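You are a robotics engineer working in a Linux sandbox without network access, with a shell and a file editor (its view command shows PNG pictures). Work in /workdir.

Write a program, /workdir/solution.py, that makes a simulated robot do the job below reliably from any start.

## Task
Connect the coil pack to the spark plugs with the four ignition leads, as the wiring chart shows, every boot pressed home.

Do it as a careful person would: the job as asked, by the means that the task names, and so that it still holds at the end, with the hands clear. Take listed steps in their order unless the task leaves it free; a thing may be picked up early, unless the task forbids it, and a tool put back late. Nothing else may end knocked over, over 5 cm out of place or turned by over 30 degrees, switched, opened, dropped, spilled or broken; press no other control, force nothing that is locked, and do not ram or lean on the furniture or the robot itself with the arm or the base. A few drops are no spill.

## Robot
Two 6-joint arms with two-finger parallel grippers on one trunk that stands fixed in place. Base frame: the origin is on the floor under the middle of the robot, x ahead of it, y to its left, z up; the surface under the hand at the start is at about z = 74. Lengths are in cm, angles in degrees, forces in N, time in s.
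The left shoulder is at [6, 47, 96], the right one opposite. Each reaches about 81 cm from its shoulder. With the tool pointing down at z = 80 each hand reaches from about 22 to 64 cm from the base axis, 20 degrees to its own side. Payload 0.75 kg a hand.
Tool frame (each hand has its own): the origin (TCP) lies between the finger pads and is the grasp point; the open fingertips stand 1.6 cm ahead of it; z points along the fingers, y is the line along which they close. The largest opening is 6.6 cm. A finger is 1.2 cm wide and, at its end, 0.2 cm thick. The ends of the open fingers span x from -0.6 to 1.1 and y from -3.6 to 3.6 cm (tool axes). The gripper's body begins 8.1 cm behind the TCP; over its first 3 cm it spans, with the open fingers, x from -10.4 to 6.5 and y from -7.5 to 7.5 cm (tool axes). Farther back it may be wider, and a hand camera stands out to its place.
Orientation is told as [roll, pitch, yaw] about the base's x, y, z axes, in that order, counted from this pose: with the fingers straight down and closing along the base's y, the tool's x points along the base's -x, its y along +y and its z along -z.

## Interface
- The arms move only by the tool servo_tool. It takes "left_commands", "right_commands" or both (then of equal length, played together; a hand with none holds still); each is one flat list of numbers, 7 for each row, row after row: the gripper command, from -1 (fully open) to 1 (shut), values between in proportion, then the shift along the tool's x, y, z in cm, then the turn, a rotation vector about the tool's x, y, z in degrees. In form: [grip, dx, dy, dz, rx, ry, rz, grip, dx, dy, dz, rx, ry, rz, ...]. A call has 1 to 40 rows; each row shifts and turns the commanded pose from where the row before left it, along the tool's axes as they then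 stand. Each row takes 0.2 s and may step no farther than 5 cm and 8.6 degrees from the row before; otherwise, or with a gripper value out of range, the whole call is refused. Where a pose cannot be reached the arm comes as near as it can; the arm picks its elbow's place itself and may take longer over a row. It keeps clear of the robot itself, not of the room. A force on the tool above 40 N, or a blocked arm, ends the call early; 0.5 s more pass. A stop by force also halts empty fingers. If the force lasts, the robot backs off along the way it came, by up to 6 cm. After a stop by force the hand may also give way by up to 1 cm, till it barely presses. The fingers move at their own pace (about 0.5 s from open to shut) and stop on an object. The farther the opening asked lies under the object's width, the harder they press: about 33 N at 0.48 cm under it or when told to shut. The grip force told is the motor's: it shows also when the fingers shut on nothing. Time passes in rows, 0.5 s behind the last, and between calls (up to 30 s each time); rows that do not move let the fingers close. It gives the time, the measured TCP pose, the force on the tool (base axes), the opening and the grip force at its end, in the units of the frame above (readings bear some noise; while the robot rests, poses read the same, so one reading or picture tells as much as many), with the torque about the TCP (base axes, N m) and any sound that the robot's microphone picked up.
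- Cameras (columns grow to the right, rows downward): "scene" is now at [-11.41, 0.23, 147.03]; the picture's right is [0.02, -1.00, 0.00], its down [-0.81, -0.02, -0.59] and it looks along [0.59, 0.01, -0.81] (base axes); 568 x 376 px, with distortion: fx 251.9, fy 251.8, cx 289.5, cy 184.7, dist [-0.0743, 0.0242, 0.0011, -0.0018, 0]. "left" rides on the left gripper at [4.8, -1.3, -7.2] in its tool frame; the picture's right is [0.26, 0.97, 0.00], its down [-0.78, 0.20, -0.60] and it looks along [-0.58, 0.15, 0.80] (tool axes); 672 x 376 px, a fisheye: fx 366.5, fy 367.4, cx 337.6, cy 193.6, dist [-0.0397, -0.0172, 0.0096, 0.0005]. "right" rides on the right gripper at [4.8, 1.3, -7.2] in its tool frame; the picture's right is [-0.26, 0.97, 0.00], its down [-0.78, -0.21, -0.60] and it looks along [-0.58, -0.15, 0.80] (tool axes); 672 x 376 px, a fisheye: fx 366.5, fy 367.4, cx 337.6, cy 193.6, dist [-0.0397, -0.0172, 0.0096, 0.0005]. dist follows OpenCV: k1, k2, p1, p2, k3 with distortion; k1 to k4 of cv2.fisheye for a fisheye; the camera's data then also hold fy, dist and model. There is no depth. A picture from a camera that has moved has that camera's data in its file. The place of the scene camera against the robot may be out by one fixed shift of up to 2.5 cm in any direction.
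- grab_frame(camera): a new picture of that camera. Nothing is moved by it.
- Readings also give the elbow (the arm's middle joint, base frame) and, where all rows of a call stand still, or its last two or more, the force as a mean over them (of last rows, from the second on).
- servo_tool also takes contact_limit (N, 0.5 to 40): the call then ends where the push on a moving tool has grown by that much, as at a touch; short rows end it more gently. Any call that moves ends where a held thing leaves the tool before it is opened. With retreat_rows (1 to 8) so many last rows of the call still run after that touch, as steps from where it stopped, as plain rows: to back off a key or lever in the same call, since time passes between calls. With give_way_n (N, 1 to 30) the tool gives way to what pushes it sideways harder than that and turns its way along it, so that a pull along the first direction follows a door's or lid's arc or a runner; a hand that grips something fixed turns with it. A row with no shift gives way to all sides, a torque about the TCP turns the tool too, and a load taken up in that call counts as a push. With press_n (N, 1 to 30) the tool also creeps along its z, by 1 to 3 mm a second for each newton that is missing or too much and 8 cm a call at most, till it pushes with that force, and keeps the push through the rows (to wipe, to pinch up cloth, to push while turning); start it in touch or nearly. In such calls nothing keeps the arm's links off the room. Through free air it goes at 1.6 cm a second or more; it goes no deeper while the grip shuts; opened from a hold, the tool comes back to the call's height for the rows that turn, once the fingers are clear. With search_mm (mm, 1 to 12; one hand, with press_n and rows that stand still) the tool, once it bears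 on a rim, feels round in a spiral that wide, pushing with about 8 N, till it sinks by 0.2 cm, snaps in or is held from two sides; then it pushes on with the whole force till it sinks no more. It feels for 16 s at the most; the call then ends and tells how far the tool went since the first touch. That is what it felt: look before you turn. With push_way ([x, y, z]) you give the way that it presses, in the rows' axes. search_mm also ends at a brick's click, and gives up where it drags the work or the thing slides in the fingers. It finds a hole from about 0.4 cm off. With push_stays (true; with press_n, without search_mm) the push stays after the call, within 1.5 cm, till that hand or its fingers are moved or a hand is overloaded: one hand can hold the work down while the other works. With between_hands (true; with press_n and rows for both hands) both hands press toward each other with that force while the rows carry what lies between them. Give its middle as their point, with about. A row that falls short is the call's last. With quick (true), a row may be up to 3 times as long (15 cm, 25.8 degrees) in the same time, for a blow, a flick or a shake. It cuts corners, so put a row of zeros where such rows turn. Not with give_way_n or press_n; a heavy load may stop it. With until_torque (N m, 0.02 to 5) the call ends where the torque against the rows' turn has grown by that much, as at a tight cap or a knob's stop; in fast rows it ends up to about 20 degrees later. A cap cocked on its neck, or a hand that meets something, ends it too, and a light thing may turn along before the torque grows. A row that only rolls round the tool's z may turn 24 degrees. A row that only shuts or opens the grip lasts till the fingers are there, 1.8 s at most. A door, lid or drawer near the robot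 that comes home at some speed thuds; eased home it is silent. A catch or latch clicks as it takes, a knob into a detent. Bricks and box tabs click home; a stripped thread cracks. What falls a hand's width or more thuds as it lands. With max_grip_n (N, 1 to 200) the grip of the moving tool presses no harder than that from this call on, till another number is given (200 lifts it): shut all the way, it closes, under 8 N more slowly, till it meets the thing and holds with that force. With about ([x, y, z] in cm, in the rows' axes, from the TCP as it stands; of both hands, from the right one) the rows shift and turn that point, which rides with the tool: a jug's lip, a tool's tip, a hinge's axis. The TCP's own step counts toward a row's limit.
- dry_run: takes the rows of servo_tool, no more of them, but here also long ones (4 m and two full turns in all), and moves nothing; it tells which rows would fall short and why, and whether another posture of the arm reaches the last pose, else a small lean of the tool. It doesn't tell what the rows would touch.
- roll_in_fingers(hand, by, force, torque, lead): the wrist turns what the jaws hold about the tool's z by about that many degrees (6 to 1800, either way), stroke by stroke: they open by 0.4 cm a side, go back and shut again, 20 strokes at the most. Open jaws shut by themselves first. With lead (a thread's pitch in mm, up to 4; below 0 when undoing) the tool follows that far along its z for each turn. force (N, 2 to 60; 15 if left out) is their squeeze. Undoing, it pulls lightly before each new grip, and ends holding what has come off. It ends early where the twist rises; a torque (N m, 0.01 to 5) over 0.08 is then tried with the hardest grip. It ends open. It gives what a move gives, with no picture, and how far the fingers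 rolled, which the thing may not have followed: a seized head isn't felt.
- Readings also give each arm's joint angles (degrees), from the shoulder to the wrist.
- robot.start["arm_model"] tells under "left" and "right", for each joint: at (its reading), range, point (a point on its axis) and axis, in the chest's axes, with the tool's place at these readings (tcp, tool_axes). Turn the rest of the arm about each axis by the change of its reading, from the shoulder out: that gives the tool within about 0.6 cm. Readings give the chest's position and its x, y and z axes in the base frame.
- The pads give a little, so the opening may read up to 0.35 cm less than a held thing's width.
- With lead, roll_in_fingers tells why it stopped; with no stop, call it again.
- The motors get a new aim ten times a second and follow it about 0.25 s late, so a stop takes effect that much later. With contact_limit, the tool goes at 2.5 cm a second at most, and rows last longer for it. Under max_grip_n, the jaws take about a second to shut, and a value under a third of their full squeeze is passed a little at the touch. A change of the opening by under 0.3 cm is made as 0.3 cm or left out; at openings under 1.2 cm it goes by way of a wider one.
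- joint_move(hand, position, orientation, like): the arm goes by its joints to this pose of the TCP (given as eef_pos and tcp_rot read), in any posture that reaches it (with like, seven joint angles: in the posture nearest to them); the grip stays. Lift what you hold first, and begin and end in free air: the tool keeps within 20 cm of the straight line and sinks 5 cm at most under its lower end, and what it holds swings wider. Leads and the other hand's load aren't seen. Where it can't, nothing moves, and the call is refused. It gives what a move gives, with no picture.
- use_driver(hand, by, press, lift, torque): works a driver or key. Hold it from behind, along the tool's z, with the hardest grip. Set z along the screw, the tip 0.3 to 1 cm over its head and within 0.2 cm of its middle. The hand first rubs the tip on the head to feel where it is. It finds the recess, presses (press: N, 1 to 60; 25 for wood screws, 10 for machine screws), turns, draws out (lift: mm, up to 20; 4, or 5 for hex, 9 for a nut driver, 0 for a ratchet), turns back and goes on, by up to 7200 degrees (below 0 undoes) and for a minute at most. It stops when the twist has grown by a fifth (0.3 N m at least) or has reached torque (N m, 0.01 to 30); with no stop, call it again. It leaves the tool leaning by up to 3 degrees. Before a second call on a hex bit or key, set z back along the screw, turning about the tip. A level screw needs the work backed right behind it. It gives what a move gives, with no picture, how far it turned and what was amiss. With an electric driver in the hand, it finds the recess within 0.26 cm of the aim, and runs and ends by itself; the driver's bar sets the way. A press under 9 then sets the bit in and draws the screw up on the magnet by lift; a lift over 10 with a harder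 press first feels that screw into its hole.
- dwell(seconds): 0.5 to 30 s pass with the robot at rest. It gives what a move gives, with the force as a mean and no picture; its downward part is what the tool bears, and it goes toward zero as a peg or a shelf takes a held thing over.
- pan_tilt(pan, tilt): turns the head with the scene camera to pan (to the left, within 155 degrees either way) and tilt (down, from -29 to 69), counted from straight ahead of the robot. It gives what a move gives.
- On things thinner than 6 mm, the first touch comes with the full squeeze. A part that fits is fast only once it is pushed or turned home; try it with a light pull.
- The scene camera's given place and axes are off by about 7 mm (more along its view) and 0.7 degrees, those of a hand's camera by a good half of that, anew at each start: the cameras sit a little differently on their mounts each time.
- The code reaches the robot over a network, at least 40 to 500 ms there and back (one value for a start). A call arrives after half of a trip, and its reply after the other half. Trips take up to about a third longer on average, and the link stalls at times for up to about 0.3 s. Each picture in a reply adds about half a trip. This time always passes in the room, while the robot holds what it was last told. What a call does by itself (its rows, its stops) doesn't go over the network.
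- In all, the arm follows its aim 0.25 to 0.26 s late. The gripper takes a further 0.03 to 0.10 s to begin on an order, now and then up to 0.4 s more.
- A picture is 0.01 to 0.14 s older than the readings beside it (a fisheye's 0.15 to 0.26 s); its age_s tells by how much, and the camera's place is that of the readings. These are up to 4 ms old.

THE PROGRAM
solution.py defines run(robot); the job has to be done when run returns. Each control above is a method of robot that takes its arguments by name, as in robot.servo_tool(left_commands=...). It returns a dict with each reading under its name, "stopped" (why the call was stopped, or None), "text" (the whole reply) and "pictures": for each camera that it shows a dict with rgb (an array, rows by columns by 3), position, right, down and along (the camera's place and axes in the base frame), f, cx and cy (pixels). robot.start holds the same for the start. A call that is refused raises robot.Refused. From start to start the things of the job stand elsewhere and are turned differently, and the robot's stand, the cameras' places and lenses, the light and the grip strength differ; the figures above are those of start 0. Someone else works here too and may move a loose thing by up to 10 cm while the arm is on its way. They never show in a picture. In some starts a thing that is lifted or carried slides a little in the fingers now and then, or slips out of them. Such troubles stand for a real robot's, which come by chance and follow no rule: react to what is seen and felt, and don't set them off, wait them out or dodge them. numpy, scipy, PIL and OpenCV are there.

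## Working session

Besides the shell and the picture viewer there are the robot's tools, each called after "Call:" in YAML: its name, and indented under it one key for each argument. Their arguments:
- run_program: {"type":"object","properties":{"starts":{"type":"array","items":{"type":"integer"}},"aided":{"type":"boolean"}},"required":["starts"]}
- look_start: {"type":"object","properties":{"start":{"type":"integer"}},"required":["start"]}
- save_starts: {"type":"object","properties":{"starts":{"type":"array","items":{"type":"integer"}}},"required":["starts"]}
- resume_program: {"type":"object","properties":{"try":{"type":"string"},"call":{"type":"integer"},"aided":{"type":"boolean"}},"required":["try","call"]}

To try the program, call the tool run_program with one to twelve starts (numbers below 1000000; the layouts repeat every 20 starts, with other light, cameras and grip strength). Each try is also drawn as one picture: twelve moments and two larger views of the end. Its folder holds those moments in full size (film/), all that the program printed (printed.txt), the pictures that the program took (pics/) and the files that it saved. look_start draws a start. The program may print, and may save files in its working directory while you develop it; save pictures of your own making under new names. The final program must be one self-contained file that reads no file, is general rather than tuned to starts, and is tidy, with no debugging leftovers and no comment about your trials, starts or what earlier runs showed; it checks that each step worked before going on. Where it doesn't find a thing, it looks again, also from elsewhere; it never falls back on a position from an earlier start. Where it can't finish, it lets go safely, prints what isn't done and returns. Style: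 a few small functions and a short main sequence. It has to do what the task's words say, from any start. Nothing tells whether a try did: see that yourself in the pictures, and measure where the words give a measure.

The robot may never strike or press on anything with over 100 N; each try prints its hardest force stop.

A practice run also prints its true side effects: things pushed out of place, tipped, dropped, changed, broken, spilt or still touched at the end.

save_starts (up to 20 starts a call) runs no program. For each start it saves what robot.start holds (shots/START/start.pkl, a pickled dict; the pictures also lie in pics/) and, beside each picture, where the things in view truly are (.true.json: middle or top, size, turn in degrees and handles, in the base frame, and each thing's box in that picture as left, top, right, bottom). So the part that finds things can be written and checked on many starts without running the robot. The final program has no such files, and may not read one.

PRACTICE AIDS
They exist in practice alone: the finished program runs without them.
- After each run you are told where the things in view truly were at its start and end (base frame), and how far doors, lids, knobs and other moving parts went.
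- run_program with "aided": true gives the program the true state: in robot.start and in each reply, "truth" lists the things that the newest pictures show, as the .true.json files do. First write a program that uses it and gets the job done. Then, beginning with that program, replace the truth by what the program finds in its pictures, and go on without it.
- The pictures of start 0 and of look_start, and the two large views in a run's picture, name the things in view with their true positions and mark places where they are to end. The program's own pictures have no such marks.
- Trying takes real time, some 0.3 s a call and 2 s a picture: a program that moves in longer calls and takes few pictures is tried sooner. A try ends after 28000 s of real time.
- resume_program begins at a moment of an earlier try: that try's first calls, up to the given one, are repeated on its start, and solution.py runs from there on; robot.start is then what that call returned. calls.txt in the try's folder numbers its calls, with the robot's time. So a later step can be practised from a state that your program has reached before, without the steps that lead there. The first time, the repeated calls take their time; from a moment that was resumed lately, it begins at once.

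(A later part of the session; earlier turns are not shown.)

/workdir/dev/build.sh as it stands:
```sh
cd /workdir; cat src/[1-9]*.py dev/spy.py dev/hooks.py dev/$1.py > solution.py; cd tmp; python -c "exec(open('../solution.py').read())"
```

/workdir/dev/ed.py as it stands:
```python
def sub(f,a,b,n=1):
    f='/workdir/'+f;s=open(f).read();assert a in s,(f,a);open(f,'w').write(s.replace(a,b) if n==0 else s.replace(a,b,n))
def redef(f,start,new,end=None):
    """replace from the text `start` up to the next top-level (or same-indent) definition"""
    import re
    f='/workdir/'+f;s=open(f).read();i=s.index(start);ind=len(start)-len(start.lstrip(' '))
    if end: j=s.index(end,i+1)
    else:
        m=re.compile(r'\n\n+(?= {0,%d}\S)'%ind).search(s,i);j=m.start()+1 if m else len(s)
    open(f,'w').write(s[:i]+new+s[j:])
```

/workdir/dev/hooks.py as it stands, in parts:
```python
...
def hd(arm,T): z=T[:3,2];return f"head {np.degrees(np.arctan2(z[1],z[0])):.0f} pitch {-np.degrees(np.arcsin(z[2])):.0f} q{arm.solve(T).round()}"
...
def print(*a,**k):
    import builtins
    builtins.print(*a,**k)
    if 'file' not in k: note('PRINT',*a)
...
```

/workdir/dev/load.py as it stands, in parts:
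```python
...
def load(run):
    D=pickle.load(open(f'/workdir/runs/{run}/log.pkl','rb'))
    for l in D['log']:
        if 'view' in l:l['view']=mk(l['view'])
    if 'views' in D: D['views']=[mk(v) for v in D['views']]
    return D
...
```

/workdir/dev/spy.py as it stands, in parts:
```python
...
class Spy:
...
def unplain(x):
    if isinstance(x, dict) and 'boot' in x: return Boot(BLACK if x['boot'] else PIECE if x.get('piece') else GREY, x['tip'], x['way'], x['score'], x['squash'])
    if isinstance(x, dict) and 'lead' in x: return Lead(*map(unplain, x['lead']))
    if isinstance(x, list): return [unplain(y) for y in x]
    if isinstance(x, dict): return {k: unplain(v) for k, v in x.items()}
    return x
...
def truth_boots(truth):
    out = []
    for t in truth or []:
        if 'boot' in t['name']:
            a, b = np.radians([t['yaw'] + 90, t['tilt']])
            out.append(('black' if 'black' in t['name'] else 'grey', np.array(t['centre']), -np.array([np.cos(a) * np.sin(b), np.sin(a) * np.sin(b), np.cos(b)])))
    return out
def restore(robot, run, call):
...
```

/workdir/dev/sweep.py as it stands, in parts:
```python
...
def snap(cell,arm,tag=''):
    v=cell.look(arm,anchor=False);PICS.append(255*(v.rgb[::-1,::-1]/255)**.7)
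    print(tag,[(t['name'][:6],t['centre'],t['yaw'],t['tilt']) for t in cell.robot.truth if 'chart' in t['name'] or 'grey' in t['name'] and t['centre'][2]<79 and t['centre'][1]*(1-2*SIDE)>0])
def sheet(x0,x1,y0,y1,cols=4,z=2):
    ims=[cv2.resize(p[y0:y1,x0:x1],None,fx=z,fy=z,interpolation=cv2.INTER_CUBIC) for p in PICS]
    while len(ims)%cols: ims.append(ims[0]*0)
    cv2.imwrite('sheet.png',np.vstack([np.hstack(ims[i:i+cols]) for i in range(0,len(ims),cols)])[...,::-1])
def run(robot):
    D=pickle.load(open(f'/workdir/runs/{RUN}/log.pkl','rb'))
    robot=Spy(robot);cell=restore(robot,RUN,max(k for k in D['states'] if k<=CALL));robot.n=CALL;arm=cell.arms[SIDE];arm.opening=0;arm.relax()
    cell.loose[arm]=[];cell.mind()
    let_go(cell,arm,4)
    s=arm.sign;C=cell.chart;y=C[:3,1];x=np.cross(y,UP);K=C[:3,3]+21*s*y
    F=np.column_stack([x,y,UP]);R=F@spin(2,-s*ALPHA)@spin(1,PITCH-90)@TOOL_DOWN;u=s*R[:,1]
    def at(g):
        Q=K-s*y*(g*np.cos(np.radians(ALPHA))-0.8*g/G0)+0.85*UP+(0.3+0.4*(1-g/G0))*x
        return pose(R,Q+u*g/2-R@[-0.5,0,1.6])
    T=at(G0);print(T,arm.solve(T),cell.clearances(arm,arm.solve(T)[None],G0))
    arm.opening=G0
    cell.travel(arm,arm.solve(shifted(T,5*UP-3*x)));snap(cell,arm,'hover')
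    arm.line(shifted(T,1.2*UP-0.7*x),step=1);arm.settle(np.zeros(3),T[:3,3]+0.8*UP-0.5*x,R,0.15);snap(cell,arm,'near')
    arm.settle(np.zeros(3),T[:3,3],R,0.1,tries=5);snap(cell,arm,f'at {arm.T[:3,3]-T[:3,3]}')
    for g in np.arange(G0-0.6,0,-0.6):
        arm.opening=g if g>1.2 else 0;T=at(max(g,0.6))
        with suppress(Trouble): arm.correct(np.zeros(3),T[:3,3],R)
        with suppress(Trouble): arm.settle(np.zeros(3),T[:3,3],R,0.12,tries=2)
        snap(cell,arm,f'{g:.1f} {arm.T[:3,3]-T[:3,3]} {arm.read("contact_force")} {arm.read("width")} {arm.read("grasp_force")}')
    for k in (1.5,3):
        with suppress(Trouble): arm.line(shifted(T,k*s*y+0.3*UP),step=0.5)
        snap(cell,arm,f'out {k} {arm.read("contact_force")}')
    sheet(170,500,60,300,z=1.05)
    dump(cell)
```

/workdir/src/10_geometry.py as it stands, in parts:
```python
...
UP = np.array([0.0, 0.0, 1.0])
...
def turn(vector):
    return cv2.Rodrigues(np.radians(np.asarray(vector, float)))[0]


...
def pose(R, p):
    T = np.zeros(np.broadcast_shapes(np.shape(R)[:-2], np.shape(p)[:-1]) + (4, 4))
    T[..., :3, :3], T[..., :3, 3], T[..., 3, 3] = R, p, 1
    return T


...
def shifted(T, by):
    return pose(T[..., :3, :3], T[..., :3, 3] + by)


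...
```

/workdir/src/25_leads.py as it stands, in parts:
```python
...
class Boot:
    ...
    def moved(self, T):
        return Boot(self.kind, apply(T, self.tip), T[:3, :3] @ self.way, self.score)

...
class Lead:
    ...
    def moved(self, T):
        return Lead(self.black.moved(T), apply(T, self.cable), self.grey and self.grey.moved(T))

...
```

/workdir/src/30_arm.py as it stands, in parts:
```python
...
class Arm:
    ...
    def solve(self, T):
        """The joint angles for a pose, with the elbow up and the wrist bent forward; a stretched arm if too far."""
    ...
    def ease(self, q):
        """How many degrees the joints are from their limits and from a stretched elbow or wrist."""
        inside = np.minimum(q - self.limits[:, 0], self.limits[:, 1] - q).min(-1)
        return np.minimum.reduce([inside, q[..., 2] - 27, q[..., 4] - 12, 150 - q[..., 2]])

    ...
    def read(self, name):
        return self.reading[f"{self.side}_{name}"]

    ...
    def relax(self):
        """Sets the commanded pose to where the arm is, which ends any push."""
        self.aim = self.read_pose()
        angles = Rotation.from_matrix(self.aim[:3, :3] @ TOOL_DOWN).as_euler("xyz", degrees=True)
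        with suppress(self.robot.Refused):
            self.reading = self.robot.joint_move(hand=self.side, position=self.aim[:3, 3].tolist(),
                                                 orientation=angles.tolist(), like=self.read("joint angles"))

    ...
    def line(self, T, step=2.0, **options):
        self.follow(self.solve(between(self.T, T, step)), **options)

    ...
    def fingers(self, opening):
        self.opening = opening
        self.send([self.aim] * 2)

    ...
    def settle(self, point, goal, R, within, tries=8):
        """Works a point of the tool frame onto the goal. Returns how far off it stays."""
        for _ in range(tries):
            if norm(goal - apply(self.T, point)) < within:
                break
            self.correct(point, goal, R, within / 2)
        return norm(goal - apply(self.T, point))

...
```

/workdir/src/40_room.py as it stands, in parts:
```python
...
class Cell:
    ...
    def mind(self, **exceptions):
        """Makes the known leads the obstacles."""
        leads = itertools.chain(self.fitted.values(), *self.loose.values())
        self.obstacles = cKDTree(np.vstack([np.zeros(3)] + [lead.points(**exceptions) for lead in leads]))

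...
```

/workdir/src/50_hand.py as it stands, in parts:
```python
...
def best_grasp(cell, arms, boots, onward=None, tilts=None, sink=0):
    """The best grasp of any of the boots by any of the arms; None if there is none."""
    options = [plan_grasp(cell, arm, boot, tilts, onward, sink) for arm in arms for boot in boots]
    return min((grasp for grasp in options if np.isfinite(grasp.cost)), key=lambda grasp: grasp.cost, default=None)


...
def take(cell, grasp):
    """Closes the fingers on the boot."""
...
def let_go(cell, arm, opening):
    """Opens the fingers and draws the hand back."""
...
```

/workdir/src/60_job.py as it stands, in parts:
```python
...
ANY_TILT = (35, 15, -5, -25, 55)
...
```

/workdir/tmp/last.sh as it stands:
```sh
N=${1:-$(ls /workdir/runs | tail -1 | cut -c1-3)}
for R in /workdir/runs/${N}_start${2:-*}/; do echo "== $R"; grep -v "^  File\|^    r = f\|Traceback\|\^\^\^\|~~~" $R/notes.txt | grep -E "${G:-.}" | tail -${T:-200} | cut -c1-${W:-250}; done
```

Call:
resume_program:
  try: "035_start13"
  call: 409
  aided: true

```text
start 13: the program ran to its end; ended at 867 s after 76 calls; force stops 0; side effects: lead chart is still touched; ht lead is still touched; picture: runs/040_start13/film.png
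truly, at the start (base frame, cm): blue ignition lead middle [54.7, 50.9, 74.6]; long black boot middle [41.5, 47.7, 75.3], turned -66.0 degrees; short grey boot middle [45.1, 44.1, 74.8], turned -67.0 degrees; blue ignition lead middle [56.5, 29.2, 74.8]; long black boot middle [43.2, 31.1, 75.3], turned -86.0 degrees; short grey boot middle [45.0, 26.4, 74.8], turned -88.0 degrees; blue ignition lead middle [43.3, -21.7, 74.6]; long black boot middle [29.9, -19.6, 75.3], turned -89.0 degrees; short grey boot middle [31.9, -24.4, 74.8], turned -89.0 degrees; blue ignition lead middle [56.0, -36.8, 74.6]; long black boot middle [44.5, -29.7, 75.3], turned -111.0 degrees; short grey boot middle [44.5, -34.9, 74.8], turned -112.0 degrees; wiring chart middle [69.9, 8.8, 87.4], turned -90.0 degrees
truly, at the end (base frame, cm): blue ignition lead middle [41.5, 4.5, 92.4]; long black boot middle [48.0, 8.5, 80.2], turned -107.0 degrees; short grey boot middle [35.5, -0.4, 80.8], turned -111.0 degrees; blue ignition lead middle [58.0, 33.2, 74.8]; long black boot middle [45.4, 35.7, 75.3], turned -92.0 degrees; short grey boot middle [46.3, 33.6, 74.8], turned -92.0 degrees; blue ignition lead middle [41.0, 2.7, 92.1]; long black boot middle [48.0, 1.5, 80.2], turned -14.0 degrees; short grey boot middle [35.5, 3.2, 80.8], turned -105.0 degrees; blue ignition lead middle [56.0, -36.8, 74.6]; long black boot middle [44.5, -29.7, 75.3], turned -111.0 degrees; short grey boot middle [44.5, -34.9, 74.8], turned -112.0 degrees; wiring chart middle [69.9, 10.9, 87.3], turned -91.0 degrees
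[[-0.75  0.49  0.45 61.68]
 [ 0.42  0.87 -0.25 28.49]
 [-0.52  0.   -0.86 75.96]
 [ 0.    0.    0.    1.  ]] [ 16.1   46.13  84.22  19.52  20.39 -29.63] [[-0.57  2.05  3.65]]
hover [('short ', [45.0, 26.4, 74.9], -88.0, 90), ('wiring', [69.9, 8.8, 87.4], -90.0, 1)]
near [('short ', [45.0, 26.4, 74.8], -89.0, 90), ('wiring', [69.9, 8.9, 87.4], -90.0, 1)]
at [ 0.1  -0.14  0.21] [('short ', [45.9, 26.2, 74.9], -88.0, 90), ('wiring', [70.5, 8.6, 87.4], -90.0, 1)]
5.4 [-0.13 -0.05 -0.1 ] [-1.6, -1.9, -0.5] 5.36 0.0 [('short ', [46.0, 26.1, 74.9], -87.0, 90), ('wiring', [70.5, 8.7, 87.3], -90.0, 0)]
4.8 [-0.06 -0.1  -0.11] [6.7, -3.3, -3.2] 4.83 0.0 [('short ', [46.3, 26.1, 74.9], -84.0, 90), ('wiring', [70.7, 9.1, 87.4], -91.0, 1)]
4.2 [ 0.   -0.07 -0.09] [10.9, -5.2, -2.6] 4.27 0.9 [('short ', [46.4, 26.3, 74.9], -82.0, 90), ('wiring', [70.6, 9.3, 87.4], -91.0, 1)]
3.6 [-0.11  0.07 -0.09] [-11.3, 3.6, 6.3] 3.66 2.8 [('short ', [46.4, 30.0, 74.8], -94.0, 90), ('wiring', [70.2, 9.3, 87.3], -92.0, 0)]
3.0 [-0.07 -0.15 -0.09] [9.4, -4.0, -1.6] 3.23 7.7 [('short ', [46.5, 30.3, 74.8], -93.0, 90), ('wiring', [70.1, 9.1, 87.3], -92.0, 0)]
2.4 [-0.19 -0.17 -0.06] [-1.3, -1.6, -1.8] 2.89 13.2 [('short ', [46.5, 30.9, 74.8], -93.0, 90), ('wiring', [70.0, 9.2, 87.3], -92.0, 0)]
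1.8 [-0.11 -0.14 -0.09] [6.4, -3.7, -2.7] 2.62 22.8 [('short ', [46.6, 31.5, 74.8], -93.0, 90), ('wiring', [69.8, 9.3, 87.3], -92.0, 0)]
1.2 [-0.16 -0.21 -0.08] [9.9, -3.6, -4.8] 2.41 30.1 [('short ', [46.5, 31.6, 74.8], -92.0, 90), ('wiring', [69.8, 9.3, 87.3], -92.0, 0)]
0.6 [-0.15 -0.11 -0.05] [4.1, -3.5, -4.0] 2.18 29.9 [('short ', [46.5, 31.9, 74.8], -92.0, 90), ('wiring', [69.9, 9.5, 87.3], -91.0, 0)]
0.0 [ 0.    0.09 -0.06] [-10.9, 2.0, 7.4] 2.02 26.1 [('short ', [46.7, 32.1, 74.8], -92.0, 90), ('wiring', [70.1, 9.6, 87.3], -91.0, 0)]
out 1.5 [10.0, -6.1, -3.4] [('short ', [46.4, 32.8, 74.8], -93.0, 90), ('wiring', [69.9, 10.0, 87.3], -91.0, 0)]
out 3 [5.5, -5.5, -1.1] [('short ', [46.3, 33.6, 74.8], -92.0, 90), ('wiring', [69.9, 10.9, 87.3], -91.0, 0)]
[ WARN:0@128.378] global loadsave.cpp:1063 imwrite_ Unsupported depth image for selected encoder is fallbacked to CV_8U.
```

View /workdir/runs/040_start13/sheet.png

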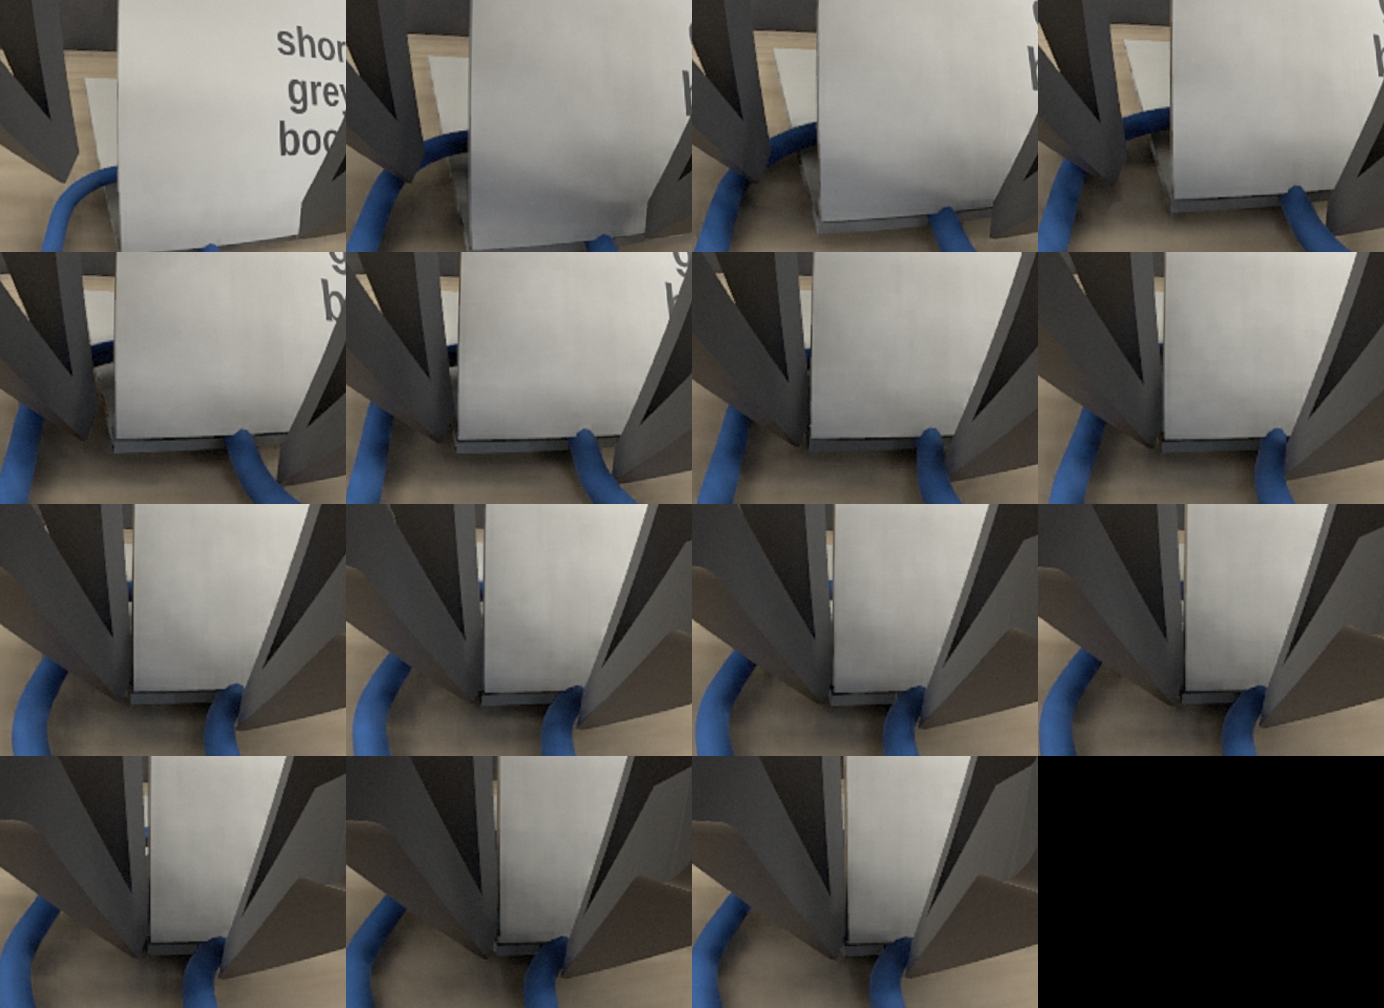

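```bash
cd /workdir; python - <<'E'
exec(open('dev/ed.py').read())
s=open('dev/sweep.py').read();i=s.index("    for g in np.arange");j=s.index("    for k in (1.5,3)")
s=s[:i]+"""    for k in range(14):
        arm.opening=0
        with suppress(Trouble): arm.fingers(0)
        T=at(max(arm.read('width'),0.6))
        with suppress(Trouble): arm.settle(np.zeros(3),T[:3,3],R,0.15,tries=2)
        arm.reading=robot.dwell(seconds=8)
        snap(cell,arm,f'{robot.time} {arm.T[:3,3]-T[:3,3]} {arm.read("contact_force")} {arm.read("width")} {arm.read("grasp_force")}')
"""+s[j:]
s=s.replace(";snap(cell,arm,'hover')","").replace(";snap(cell,arm,'near')","").replace("sheet(170,500,60,300,z=1.05)","sheet(170,500,120,330,cols=5,z=0.9)")
open('dev/sweep.py','w').write(s)
E
sh dev/build.sh sweep
```

```text
(no output)
```

Call:
resume_program:
  try: "035_start13"
  call: 409
  aided: true

```text
start 13: the program ran to its end; ended at 992 s after 95 calls; force stops 0; side effects: ht lead is still touched; picture: runs/041_start13/film.png
truly, at the start (base frame, cm): blue ignition lead middle [54.7, 50.9, 74.6]; long black boot middle [41.5, 47.7, 75.3], turned -66.0 degrees; short grey boot middle [45.1, 44.1, 74.8], turned -67.0 degrees; blue ignition lead middle [56.5, 29.2, 74.8]; long black boot middle [43.2, 31.1, 75.3], turned -86.0 degrees; short grey boot middle [45.0, 26.4, 74.8], turned -88.0 degrees; blue ignition lead middle [43.3, -21.7, 74.6]; long black boot middle [29.9, -19.6, 75.3], turned -89.0 degrees; short grey boot middle [31.9, -24.4, 74.8], turned -89.0 degrees; blue ignition lead middle [56.0, -36.8, 74.6]; long black boot middle [44.5, -29.7, 75.3], turned -111.0 degrees; short grey boot middle [44.5, -34.9, 74.8], turned -112.0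 degrees; wiring chart middle [69.9, 8.8, 87.4], turned -90.0 degrees
truly, at the end (base frame, cm): blue ignition lead middle [41.5, 4.5, 92.4]; long black boot middle [48.0, 8.5, 80.2], turned -107.0 degrees; short grey boot middle [35.5, -0.4, 80.8], turned -111.0 degrees; blue ignition lead middle [57.8, 34.1, 74.6]; long black boot middle [44.9, 34.4, 75.3], turned -82.0 degrees; short grey boot middle [46.1, 32.5, 74.8], turned -83.0 degrees; blue ignition lead middle [41.0, 2.7, 92.1]; long black boot middle [48.0, 1.5, 80.2], turned -14.0 degrees; short grey boot middle [35.5, 3.2, 80.8], turned -105.0 degrees; blue ignition lead middle [56.0, -36.8, 74.6]; long black boot middle [44.5, -29.7, 75.3], turned -111.0 degrees; short grey boot middle [44.5, -34.9, 74.8], turned -112.0 degrees; wiring chart middle [73.2, 5.6, 87.3], turned -86.0 degrees
0.   -0.86 75.96]
 [ 0.    0.    0.    1.  ]] [ 16.1   46.13  84.22  19.52  20.39 -29.63] [[-0.57  2.05  3.65]]
at [ 0.09 -0.09  0.15] [('short ', [45.8, 26.3, 74.9], -88.0, 90), ('wiring', [70.4, 8.5, 87.3], -90.0, 0)]
834.0 [-0.37 -0.28 -0.08] [5.7, -3.6, -0.8] 2.26 29.4 [('short ', [46.1, 30.1, 74.8], -89.0, 90), ('wiring', [71.1, 9.3, 87.3], -88.0, 0)]
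846.7 [ 0.04  0.24 -0.01] [-1.6, -0.4, -0.5] 1.46 29.3 [('short ', [46.6, 30.9, 74.8], -90.0, 90), ('wiring', [71.6, 9.6, 87.3], -88.0, 0)]
859.2 [-0.11 -0.02 -0.05] [6.6, -3.2, -0.2] 0.59 29.9 [('short ', [46.5, 31.3, 74.8], -89.0, 90), ('wiring', [71.7, 9.1, 87.3], -88.0, 0)]
871.8 [-0.09 -0.15 -0.07] [4.4, -1.6, -0.7] 0.59 30.0 [('short ', [46.4, 31.4, 74.8], -89.0, 90), ('wiring', [71.6, 9.2, 87.3], -88.0, 0)]
884.3 [-0.03  0.22 -0.02] [-2.0, -1.4, -0.2] 0.59 30.0 [('short ', [46.4, 31.5, 74.8], -88.0, 90), ('wiring', [71.5, 9.5, 87.3], -88.0, 0)]
896.9 [ 0.03  0.26 -0.05] [4.0, 1.6, -0.2] 0.59 29.7 [('short ', [46.5, 31.6, 74.8], -87.0, 90), ('wiring', [71.6, 9.5, 87.3], -88.0, 0)]
909.7 [ 0.    0.02 -0.06] [-6.6, 3.0, 5.7] 0.59 29.7 [('short ', [46.5, 31.8, 74.8], -90.0, 90), ('wiring', [73.2, 5.6, 87.3], -86.0, 0)]
920.5 [ 0.03 -0.05 -0.05] [-5.1, 1.8, 5.1] 0.59 29.9 [('short ', [46.5, 31.8, 74.8], -91.0, 90), ('wiring', [73.2, 5.6, 87.3], -86.0, 0)]
931.4 [ 0.05 -0.07 -0.05] [-3.0, 1.7, 5.5] 0.59 30.4 [('short ', [46.5, 31.8, 74.8], -91.0, 90), ('wiring', [73.2, 5.6, 87.3], -86.0, 0)]
942.2 [ 0.06 -0.09 -0.05] [-2.9, 2.2, 4.7] 0.59 29.9 [('short ', [46.6, 31.8, 74.8], -91.0, 90), ('wiring', [73.2, 5.6, 87.3], -86.0, 0)]
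953.1 [ 0.07 -0.09 -0.05] [-2.2, 2.7, 5.2] 0.59 30.1 [('short ', [46.6, 31.8, 74.8], -91.0, 90), ('wiring', [73.2, 5.6, 87.3], -86.0, 0)]
964.0 [ 0.07 -0.1  -0.05] [-2.3, 1.8, 4.5] 0.59 30.3 [('short ', [46.6, 31.8, 74.8], -91.0, 90), ('wiring', [73.2, 5.6, 87.3], -86.0, 0)]
974.8 [ 0.08 -0.1  -0.05] [-1.5, 3.1, 5.1] 0.59 29.3 [('short ', [46.6, 31.8, 74.8], -91.0, 90), ('wiring', [73.2, 5.6, 87.3], -86.0, 0)]
985.6 [ 0.08 -0.1  -0.05] [-1.5, 2.1, 4.5] 0.59 30.8 [('short ', [46.6, 31.8, 74.8], -91.0, 90), ('wiring', [73.2, 5.6, 87.3], -86.0, 0)]
out 1.5 [9.3, -4.2, -2.0] [('short ', [46.1, 32.2, 74.8], -88.0, 90), ('wiring', [73.2, 5.6, 87.3], -86.0, 0)]
out 3 [6.6, -4.8, -0.3] [('short ', [46.1, 32.5, 74.8], -83.0, 90), ('wiring', [73.2, 5.6, 87.3], -86.0, 0)]
[ WARN:0@354.376] global loadsave.cpp:1063 imwrite_ Unsupported depth image for selected encoder is fallbacked to CV_8U.
```

View /workdir/runs/041_start13/sheet.png

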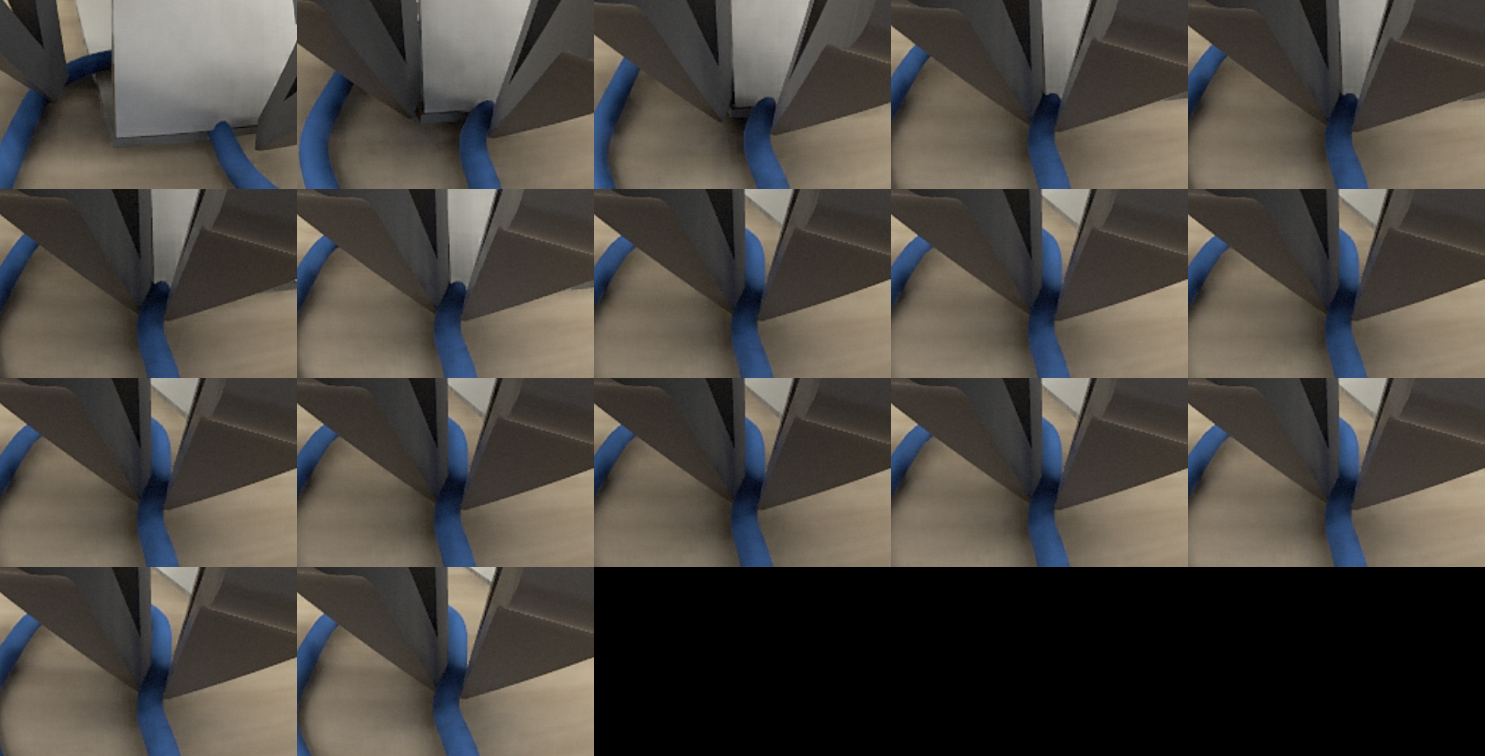

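```bash
cd /workdir; cat > dev/lift.py <<'E'
RUN,CALL,SIDE='035_start6',235,1
PICS=[]
def snap(cell,tag=''):
    r=cell.robot.grab_frame(camera='scene');p=r['pictures']['scene']['rgb'];PICS.append(p)
    print(tag,[(b[0],b[1].round().tolist()) for b in truth_boots(r.get('truth')) if b[1][1]*(1-2*SIDE)>18])
def sheet(x0,x1,y0,y1,cols=4,z=2):
    ims=[cv2.resize(p[y0:y1,x0:x1],None,fx=z,fy=z,interpolation=cv2.INTER_CUBIC) for p in PICS]
    while len(ims)%cols: ims.append(ims[0]*0)
    cv2.imwrite('sheet.png',np.vstack([np.hstack(ims[i:i+cols]) for i in range(0,len(ims),cols)])[...,::-1])
def run(robot):
    D=pickle.load(open(f'/workdir/runs/{RUN}/log.pkl','rb'))
    robot=Spy(robot);cell=restore(robot,RUN,max(k for k in D['states'] if k<=CALL));robot.n=CALL;arm=cell.arms[SIDE];arm.opening=0;arm.relax()
    lead=unplain([l for l in D['log'] if l['tag']=='survey' and l['n']<=CALL][-1]['leads'])[0]
    T=arm.T;held=lead.black.moved(inv(T));dip=np.cross(lead.black.way,-UP)
    snap(cell,'start')
    for up,a in ((12,0),(20,0),(26,0),(32,-10),(38,-20),(43,-30),(43,0)):
        G_=pose(turn(a*dip)@T[:3,:3],T[:3,3]+up*UP);print(arm.ease(arm.solve(G_)))
        arm.line(G_,step=1.5);snap(cell,f'up {up} {a}')
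    sheet(300,500,20,260,z=1.7)
E
sh dev/build.sh lift
```

```text
(no output)
```

Call:
resume_program:
  try: "035_start6"
  call: 235
  aided: true

```text
start 6: the program crashed; ended at 476 s after 12 calls; force stops 0; side effects: ht plug is still touched; picture: runs/042_start6/film.png
truly, at the start (base frame, cm): blue ignition lead middle [41.4, 31.1, 74.6]; long black boot middle [27.9, 30.8, 75.3], turned -78.0 degrees; short grey boot middle [30.7, 26.5, 74.8], turned -79.0 degrees; blue ignition lead middle [46.0, 19.4, 74.6]; long black boot middle [32.8, 22.2, 75.3], turned -91.0 degrees; short grey boot middle [34.5, 17.3, 74.8], turned -92.0 degrees; blue ignition lead middle [37.7, -32.8, 75.0]; long black boot middle [25.0, -27.9, 75.2], turned -101.0 degrees; short grey boot middle [26.2, -32.1, 74.9], turned -106.0 degrees; blue ignition lead middle [42.1, -38.0, 74.8]; long black boot middle [31.0, -45.7, 75.3], turned -46.0 degrees; short grey boot middle [35.4, -47.4, 74.8], turned -48.0 degrees; wiring chart middle [67.7, 3.9, 87.3], turned -83.0 degrees
truly, at the end (base frame, cm): blue ignition lead middle [41.4, 31.1, 74.6]; long black boot middle [27.9, 30.8, 75.3], turned -78.0 degrees; short grey boot middle [30.7, 26.5, 74.8], turned -79.0 degrees; blue ignition lead middle [37.0, -6.6, 92.4]; long black boot middle [43.0, -1.5, 80.2], turned -121.0 degrees; short grey boot middle [30.5, -10.4, 80.8], turned -108.0 degrees; blue ignition lead middle [34.5, -33.1, 87.1]; long black boot middle [28.9, -28.6, 76.6], turned 80.0 degrees; short grey boot middle [30.0, -32.4, 76.7], turned 94.0 degrees; blue ignition lead middle [37.9, -38.6, 97.1]; long black boot middle [30.9, -45.8, 111.5], turned -48.0 degrees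; short grey boot middle [43.9, -47.1, 82.5], turned 109.0 degrees
start [('black', [25.0, -28.0, 75.0]), ('grey', [26.0, -32.0, 75.0]), ('black', [31.0, -46.0, 75.0]), ('grey', [35.0, -47.0, 75.0])]
28.160195962801623
up 12 0 [('black', [26.0, -26.0, 75.0]), ('grey', [26.0, -31.0, 75.0]), ('black', [31.0, -46.0, 87.0]), ('grey', [35.0, -49.0, 75.0])]
36.066853972789545
up 20 0 [('black', [25.0, -26.0, 75.0]), ('grey', [26.0, -30.0, 75.0]), ('black', [31.0, -46.0, 95.0]), ('grey', [37.0, -50.0, 75.0])]
26.986932016680967
up 26 0 [('black', [25.0, -26.0, 76.0]), ('grey', [26.0, -30.0, 75.0]), ('black', [31.0, -46.0, 101.0]), ('grey', [43.0, -46.0, 76.0])]
8.123284506462625
up 32 -10 [('black', [25.0, -26.0, 76.0]), ('grey', [26.0, -30.0, 76.0]), ('black', [31.0, -46.0, 108.0]), ('grey', [44.0, -45.0, 79.0])]
-10.170146380153568
Traceback (most recent call last):
  File "solution.py", line 1785, in run
    arm.line(G_,step=1.5);snap(cell,f'up {up} {a}')
    ~~~~~~~~^^^^^^^^^^^^^
  File "solution.py", line 793, in line
    self.follow(self.solve(between(self.T, T, step)), **options)
    ~~~~~~~~~~~^^^^^^^^^^^^^^^^^^^^^^^^^^^^^^^^^^^^^^^^^^^^^^^^^
  File "solution.py", line 790, in follow
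    self.send(self.tool(path - self.slip(path - self.slip(path)) + lead), **options)
    ~~~~~~~~~^^^^^^^^^^^^^^^^^^^^^^^^^^^^^^^^^^^^^^^^^^^^^^^^^^^^^^^^^^^^^^^^^^^^^^^
  File "solution.py", line 1678, in g
    r = f(*a, **k); after(r, *a, **k); return r
  File "solution.py", line 783, in send
    raise Trouble(f"the {self.side} arm was stopped ({stopped})")
<run_path>.Trouble: the right arm was stopped (out of reach)
```

View /workdir/runs/042_start6/sheet.png

```text
The path /workdir/runs/042_start6/sheet.png does not exist. Please provide a valid path.
```

```bash
cd /workdir; ls runs/042_start6 runs/042_start6/pics | head -30; python - <<'E'
import cv2,glob,numpy as np
f=sorted(glob.glob('/workdir/runs/042_start6/pics/*scene.png'))
ims=[cv2.resize(cv2.imread(x)[20:260,300:500],None,fx=2,fy=2,interpolation=cv2.INTER_CUBIC) for x in f[-4:]]
e=cv2.imread('/workdir/runs/042_start6/film.png')[600:]
top=np.hstack(ims);e=np.pad(e,((0,0),(0,top.shape[1]-e.shape[1]),(0,0)))
cv2.imwrite('/workdir/tmp/a.png',np.vstack([top,e]))
E
```

```text
runs/042_start6:
calls.txt
film
film.png
notes.txt
pics
printed.txt
solution.py

runs/042_start6/pics:
276_scene.json
276_scene.png
278_scene.json
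278_scene.png
280_scene.json
280_scene.png
282_scene.json
282_scene.png
284_scene.json
284_scene.png
```

View /workdir/tmp/a.png

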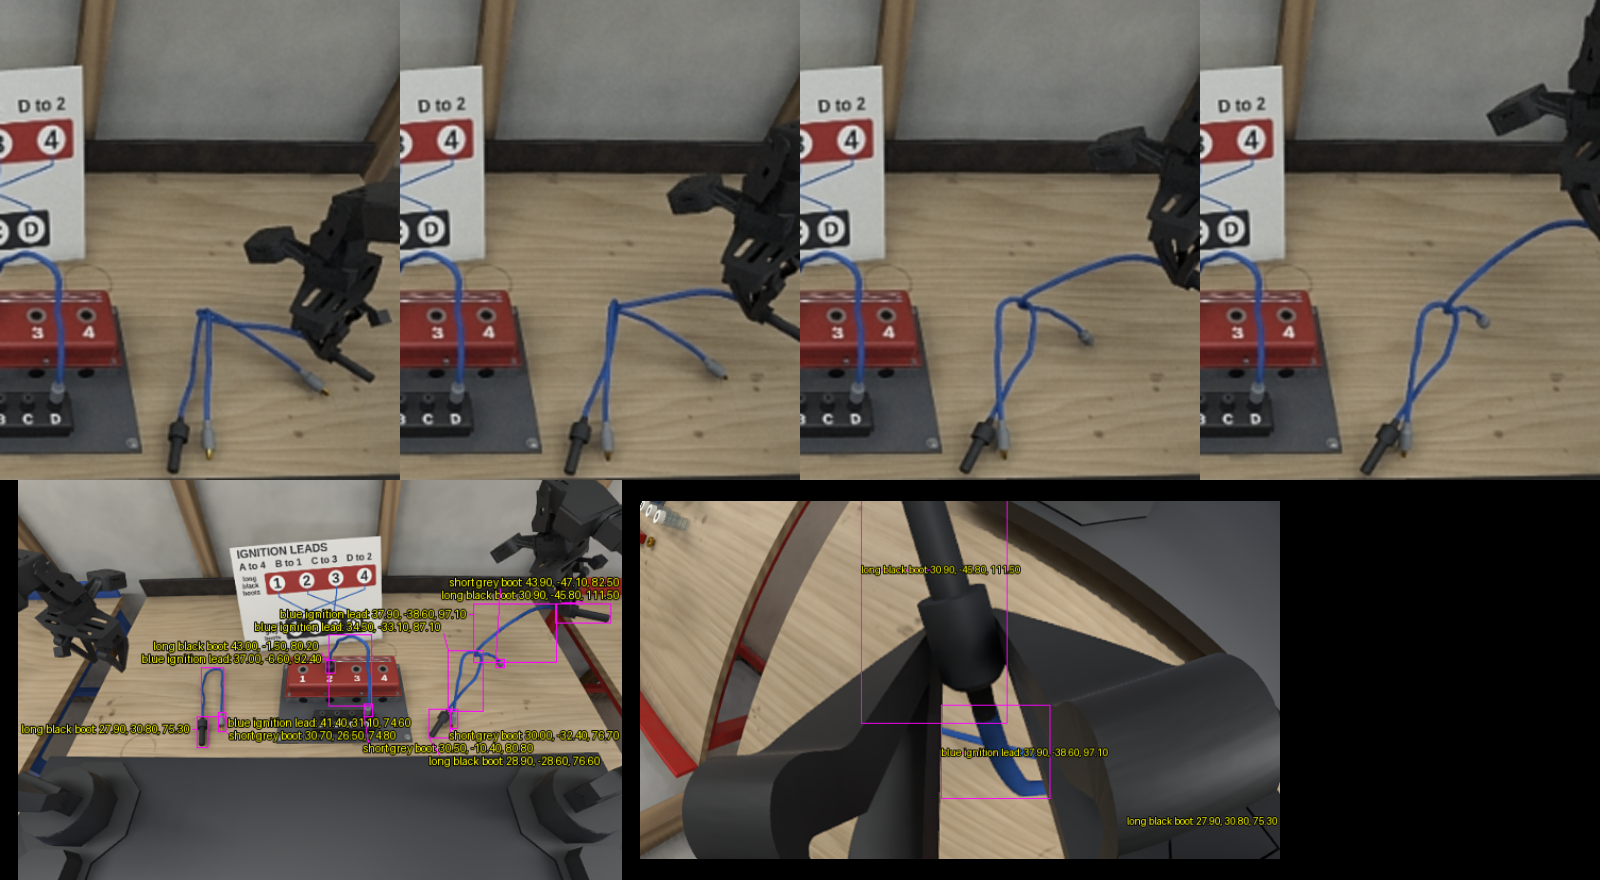

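```bash
cd /workdir; python - <<'E'
s=open('dev/lift.py').read();i=s.index("    for up,a in")
s=s[:i]+"""    arm.line(shifted(T,22*UP),step=1.5);snap(cell,'up');T=arm.T
    for k in range(1,8):
        G_=shifted(T,-4.5*k*lead.grey.way);print(arm.ease(arm.solve(G_)),G_[:3,3])
        with suppress(Trouble): arm.line(G_,step=1.5)
        snap(cell,f'{k}')
    sheet(300,500,20,260,z=1.7)
"""
open('dev/lift.py','w').write(s.replace("    snap(cell,'start')\n",""))
E
sh dev/build.sh lift
```

```text
(no output)
```

Call:
resume_program:
  try: "035_start6"
  call: 235
  aided: true

```text
start 6: the program ran to its end; ended at 480 s after 17 calls; force stops 0; side effects: ht plug is still touched; picture: runs/043_start6/film.png
truly, at the start (base frame, cm): blue ignition lead middle [41.4, 31.1, 74.6]; long black boot middle [27.9, 30.8, 75.3], turned -78.0 degrees; short grey boot middle [30.7, 26.5, 74.8], turned -79.0 degrees; blue ignition lead middle [46.0, 19.4, 74.6]; long black boot middle [32.8, 22.2, 75.3], turned -91.0 degrees; short grey boot middle [34.5, 17.3, 74.8], turned -92.0 degrees; blue ignition lead middle [37.7, -32.8, 75.0]; long black boot middle [25.0, -27.9, 75.2], turned -101.0 degrees; short grey boot middle [26.2, -32.1, 74.9], turned -106.0 degrees; blue ignition lead middle [42.1, -38.0, 74.8]; long black boot middle [31.0, -45.7, 75.3], turned -46.0 degrees; short grey boot middle [35.4, -47.4, 74.8], turned -48.0 degrees; wiring chart middle [67.7, 3.9, 87.3], turned -83.0 degrees
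truly, at the end (base frame, cm): blue ignition lead middle [41.4, 31.1, 74.6]; long black boot middle [27.9, 30.8, 75.3], turned -78.0 degrees; short grey boot middle [30.7, 26.5, 74.8], turned -79.0 degrees; blue ignition lead middle [37.0, -6.6, 92.4]; long black boot middle [43.0, -1.5, 80.2], turned -121.0 degrees; short grey boot middle [30.5, -10.4, 80.8], turned -108.0 degrees; blue ignition lead middle [46.7, -21.6, 79.2]; long black boot middle [34.7, -24.2, 75.1], turned 101.0 degrees; short grey boot middle [38.9, -28.6, 75.9], turned 152.0 degrees; blue ignition lead middle [56.7, -19.1, 84.0]; long black boot middle [50.3, -26.6, 94.5], turned -46.0 degrees; short grey boot middle [69.6, -22.9, 75.0], turned -160.0 degrees; wiring chart middle [67.7, 3.9, 87.3], turned -83.0 degrees
up [('black', [25.0, -26.0, 76.0]), ('grey', [26.0, -30.0, 75.0]), ('black', [31.0, -46.0, 97.0]), ('grey', [38.0, -49.0, 75.0])]
32.747227846132745 [ 37.5  -40.32  97.57]
1 [('black', [26.0, -26.0, 75.0]), ('grey', [27.0, -29.0, 75.0]), ('black', [34.0, -43.0, 97.0]), ('grey', [43.0, -46.0, 75.0])]
29.88924916652809 [ 40.83 -37.29  97.61]
2 [('black', [26.0, -25.0, 75.0]), ('grey', [28.0, -28.0, 75.0]), ('black', [37.0, -40.0, 97.0]), ('grey', [47.0, -44.0, 75.0])]
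25.98512798761665 [ 44.16 -34.27  97.65]
3 [('black', [26.0, -25.0, 75.0]), ('grey', [29.0, -28.0, 75.0]), ('black', [40.0, -37.0, 97.0]), ('grey', [52.0, -41.0, 75.0])]
20.64207019110846 [ 47.49 -31.24  97.7 ]
4 [('black', [28.0, -24.0, 75.0]), ('grey', [30.0, -27.0, 75.0]), ('black', [44.0, -34.0, 97.0]), ('grey', [55.0, -38.0, 75.0])]
12.653667760745961 [ 50.82 -28.21  97.74]
5 [('black', [29.0, -24.0, 75.0]), ('grey', [32.0, -27.0, 75.0]), ('black', [47.0, -31.0, 97.0]), ('grey', [60.0, -35.0, 75.0])]
-15.771526004478268 [ 54.15 -25.19  97.78]
6 [('black', [35.0, -24.0, 75.0]), ('grey', [37.0, -26.0, 75.0]), ('black', [51.0, -28.0, 98.0]), ('grey', [69.0, -23.0, 75.0])]
-15.771526004478268 [ 57.48 -22.16  97.82]
7 [('black', [35.0, -24.0, 75.0]), ('grey', [39.0, -28.0, 76.0]), ('black', [50.0, -27.0, 95.0]), ('grey', [70.0, -23.0, 75.0])]
```

View /workdir/runs/043_start6/sheet.png

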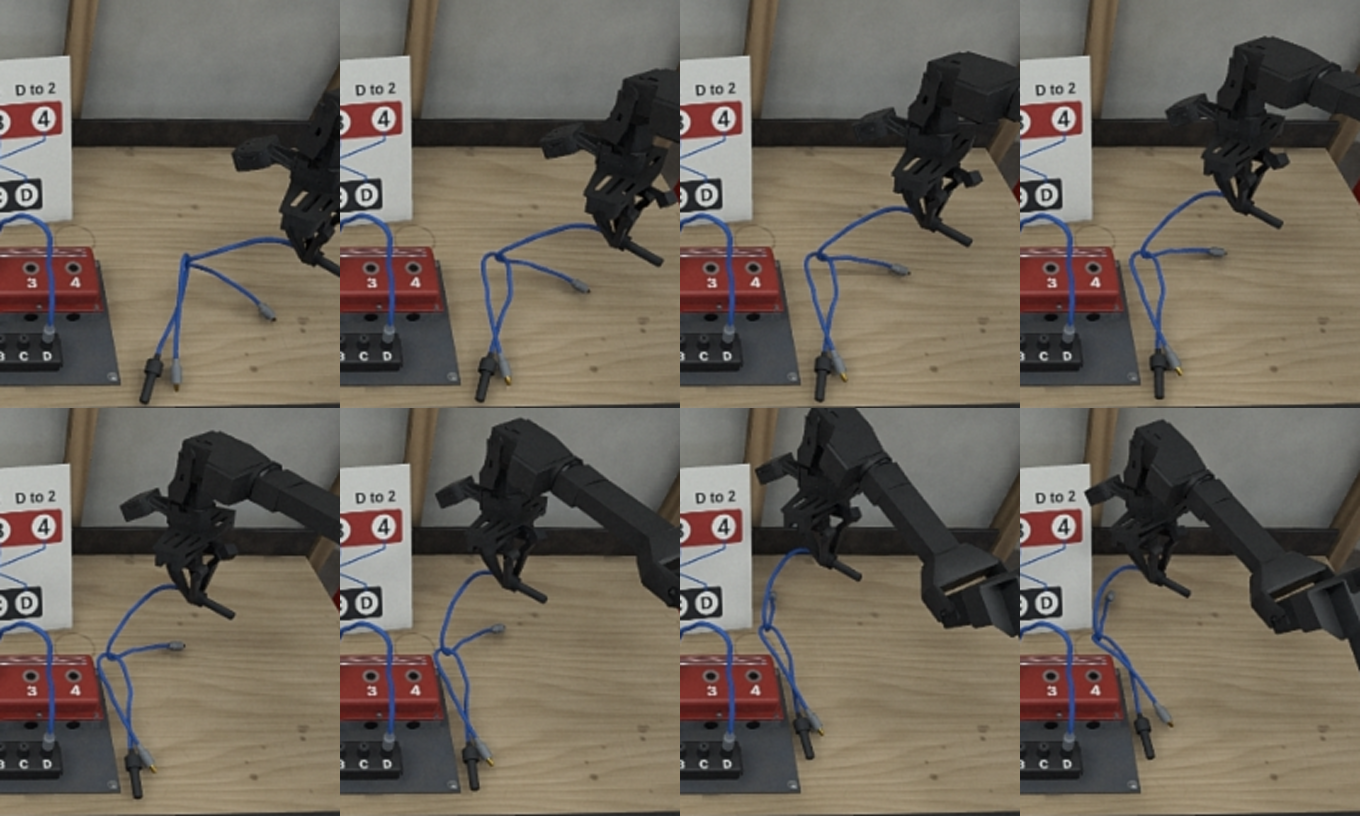

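```bash
cd /workdir; W=200 G='STEP|PRINT|MOVE|survey|hoisted|call' sh tmp/last.sh 035 0 | head -24; python - <<'E'
s=open('dev/lift.py').read();i=s.index("    lead=unplain")
s=s[:i]+"""    let_go(cell,arm,4)
    leads=unplain([l for l in D['log'] if l['tag']=='survey' and l['n']<=CALL][-1]['leads']);cell.loose[arm]=leads;cell.mind()
    grasp=best_grasp(cell,[arm],[leads[K].grey],None,ANY_TILT);take(cell,grasp);cell.loose[arm]=[];cell.mind()
    T=arm.T;dip=np.cross(grasp.boot.way,-UP)
    for up,a,inw in ((12,0,0),(20,0,0),(26,0,0),(31,0,0),(35,10,2),(39,20,4),(43,30,6),(47,35,8)):
        G_=pose(turn(a*dip)@T[:3,:3],T[:3,3]+up*UP);print(arm.ease(arm.solve(G_)),hd(arm,G_))
        with suppress(Trouble): arm.line(G_,step=1.5)
        snap(cell,f'up {up} {a}')
    sheet(300,540,0,260,z=1.5)
"""
open('dev/lift.py','w').write("K=0\n"+s)
E
sh dev/build.sh lift
```

```text
== /workdir/runs/035_start0/
#58 t104 c7 STEP 2 False []
#77 t142 c26  survey 8 [black [29.4 43.6 75. ] [-0.91  0.41 -0.  ] s1.05 -> grey [30.2 37.2 74.6] [-0.93  0.37 -0.08] s0.69 n37 top75] True
#77 t142 c26  survey 8 [black [26.5 31.6 75.2] [-1.   -0.04  0.01] s0.97 -> grey [29.6 26.9 74.6] [-1.   -0.03  0.  ] s0.61 n37 top75] True
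#77 t142 c26  MOVE_LEAD
#89 t178 c30  hoisted [ 34.79  40.82 100.4 ] [-0.88  0.39 -0.26] head -141 pitch 90 q[ 12. -11. 113.   0.  78. -12.]
#94 t192 c31 STEP 2 False []
#113 t233 c46  survey 15 [black [29.4 33.7 75.2] [-0.85 -0.53  0.01] s0.94 -> grey [34.6 31.7 74.7] [-0.88 -0.47  0.01] s0.59 n37 top75] True
#113 t233 c46  survey 15 [black [26.7 47.5 75.1] [-1.   -0.06  0.  ] s0.86 -> grey [32.  38.5 74.5] [-0.94 -0.33 -0.08] s0.62 n37 top75] True
#113 t233 c46  MOVE_LEAD
#121 t262 c49  hoisted [ 33.03  47.83 100.42] [-0.97 -0.06 -0.25] head -172 pitch 89 q[ -2. -15. 117.   0.  79.   2.]
#126 t274 c50 STEP 2 False []
#145 t312 c67  survey 22 [black [26.9 46.  75. ] [-0.94 -0.33 -0.01] s0.97 -> grey [32.6 40.4 74.5] [-0.87 -0.48 -0.1 ] s0.68 n37 top75] True
#145 t312 c67  survey 22 [black [29.9 33.  75.1] [-0.68 -0.73  0.  ] s0.94 -> grey [35.8 32.1 74.6] [-0.7  -0.72 -0.01] s0.66 n37 top75] True
#145 t312 c67  MOVE_LEAD
#153 t341 c70  hoisted [ 32.88  48.14 100.52] [-0.91 -0.32 -0.26] head 17 pitch 90 q[ -2. -16. 118.  -0.  78.  17.]
#158 t356 c71 STEP 2 False []
#177 t392 c85  survey 29 [black [30.3 24.3 74.8] [-0.99 -0.15 -0.07] s0.97 -> grey [33.9 22.9 74.7] [-1.    0.02  0.01] s0.48 n37 top76] False
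#177 t392 c85  survey 29 [black [27.7 37.4 75.1] [-0.96  0.3  -0.01] s0.96 -> grey [28.5 28.4 74.7] [-1.    0.08 -0.01] s0.67 n37 top75] True
#189 t420 c86  hoisted [ 37.38  25.91 100.5 ] [-0.94 -0.15 -0.31] head -120 pitch 74 q[25.  5. 96. 16. 81. 26.]
#227 t487 c91    call servo_tool {'press_n': 23, 'give_way_n': 1} {'heard': 'snap'} 
#254 t550 c100 STEP 2 False ['2']
#291 t600 c104    call servo_tool {'press_n': 7, 'give_way_n': 1} {'heard': 'snap'} 
#296 t621 c104    call servo_tool {'press_n': 26, 'give_way_n': 1} {'stopped': 'stopped in row 8 (right hand): the force on the tool passed its limit at 56 N (the readings are from after the stop); th
```

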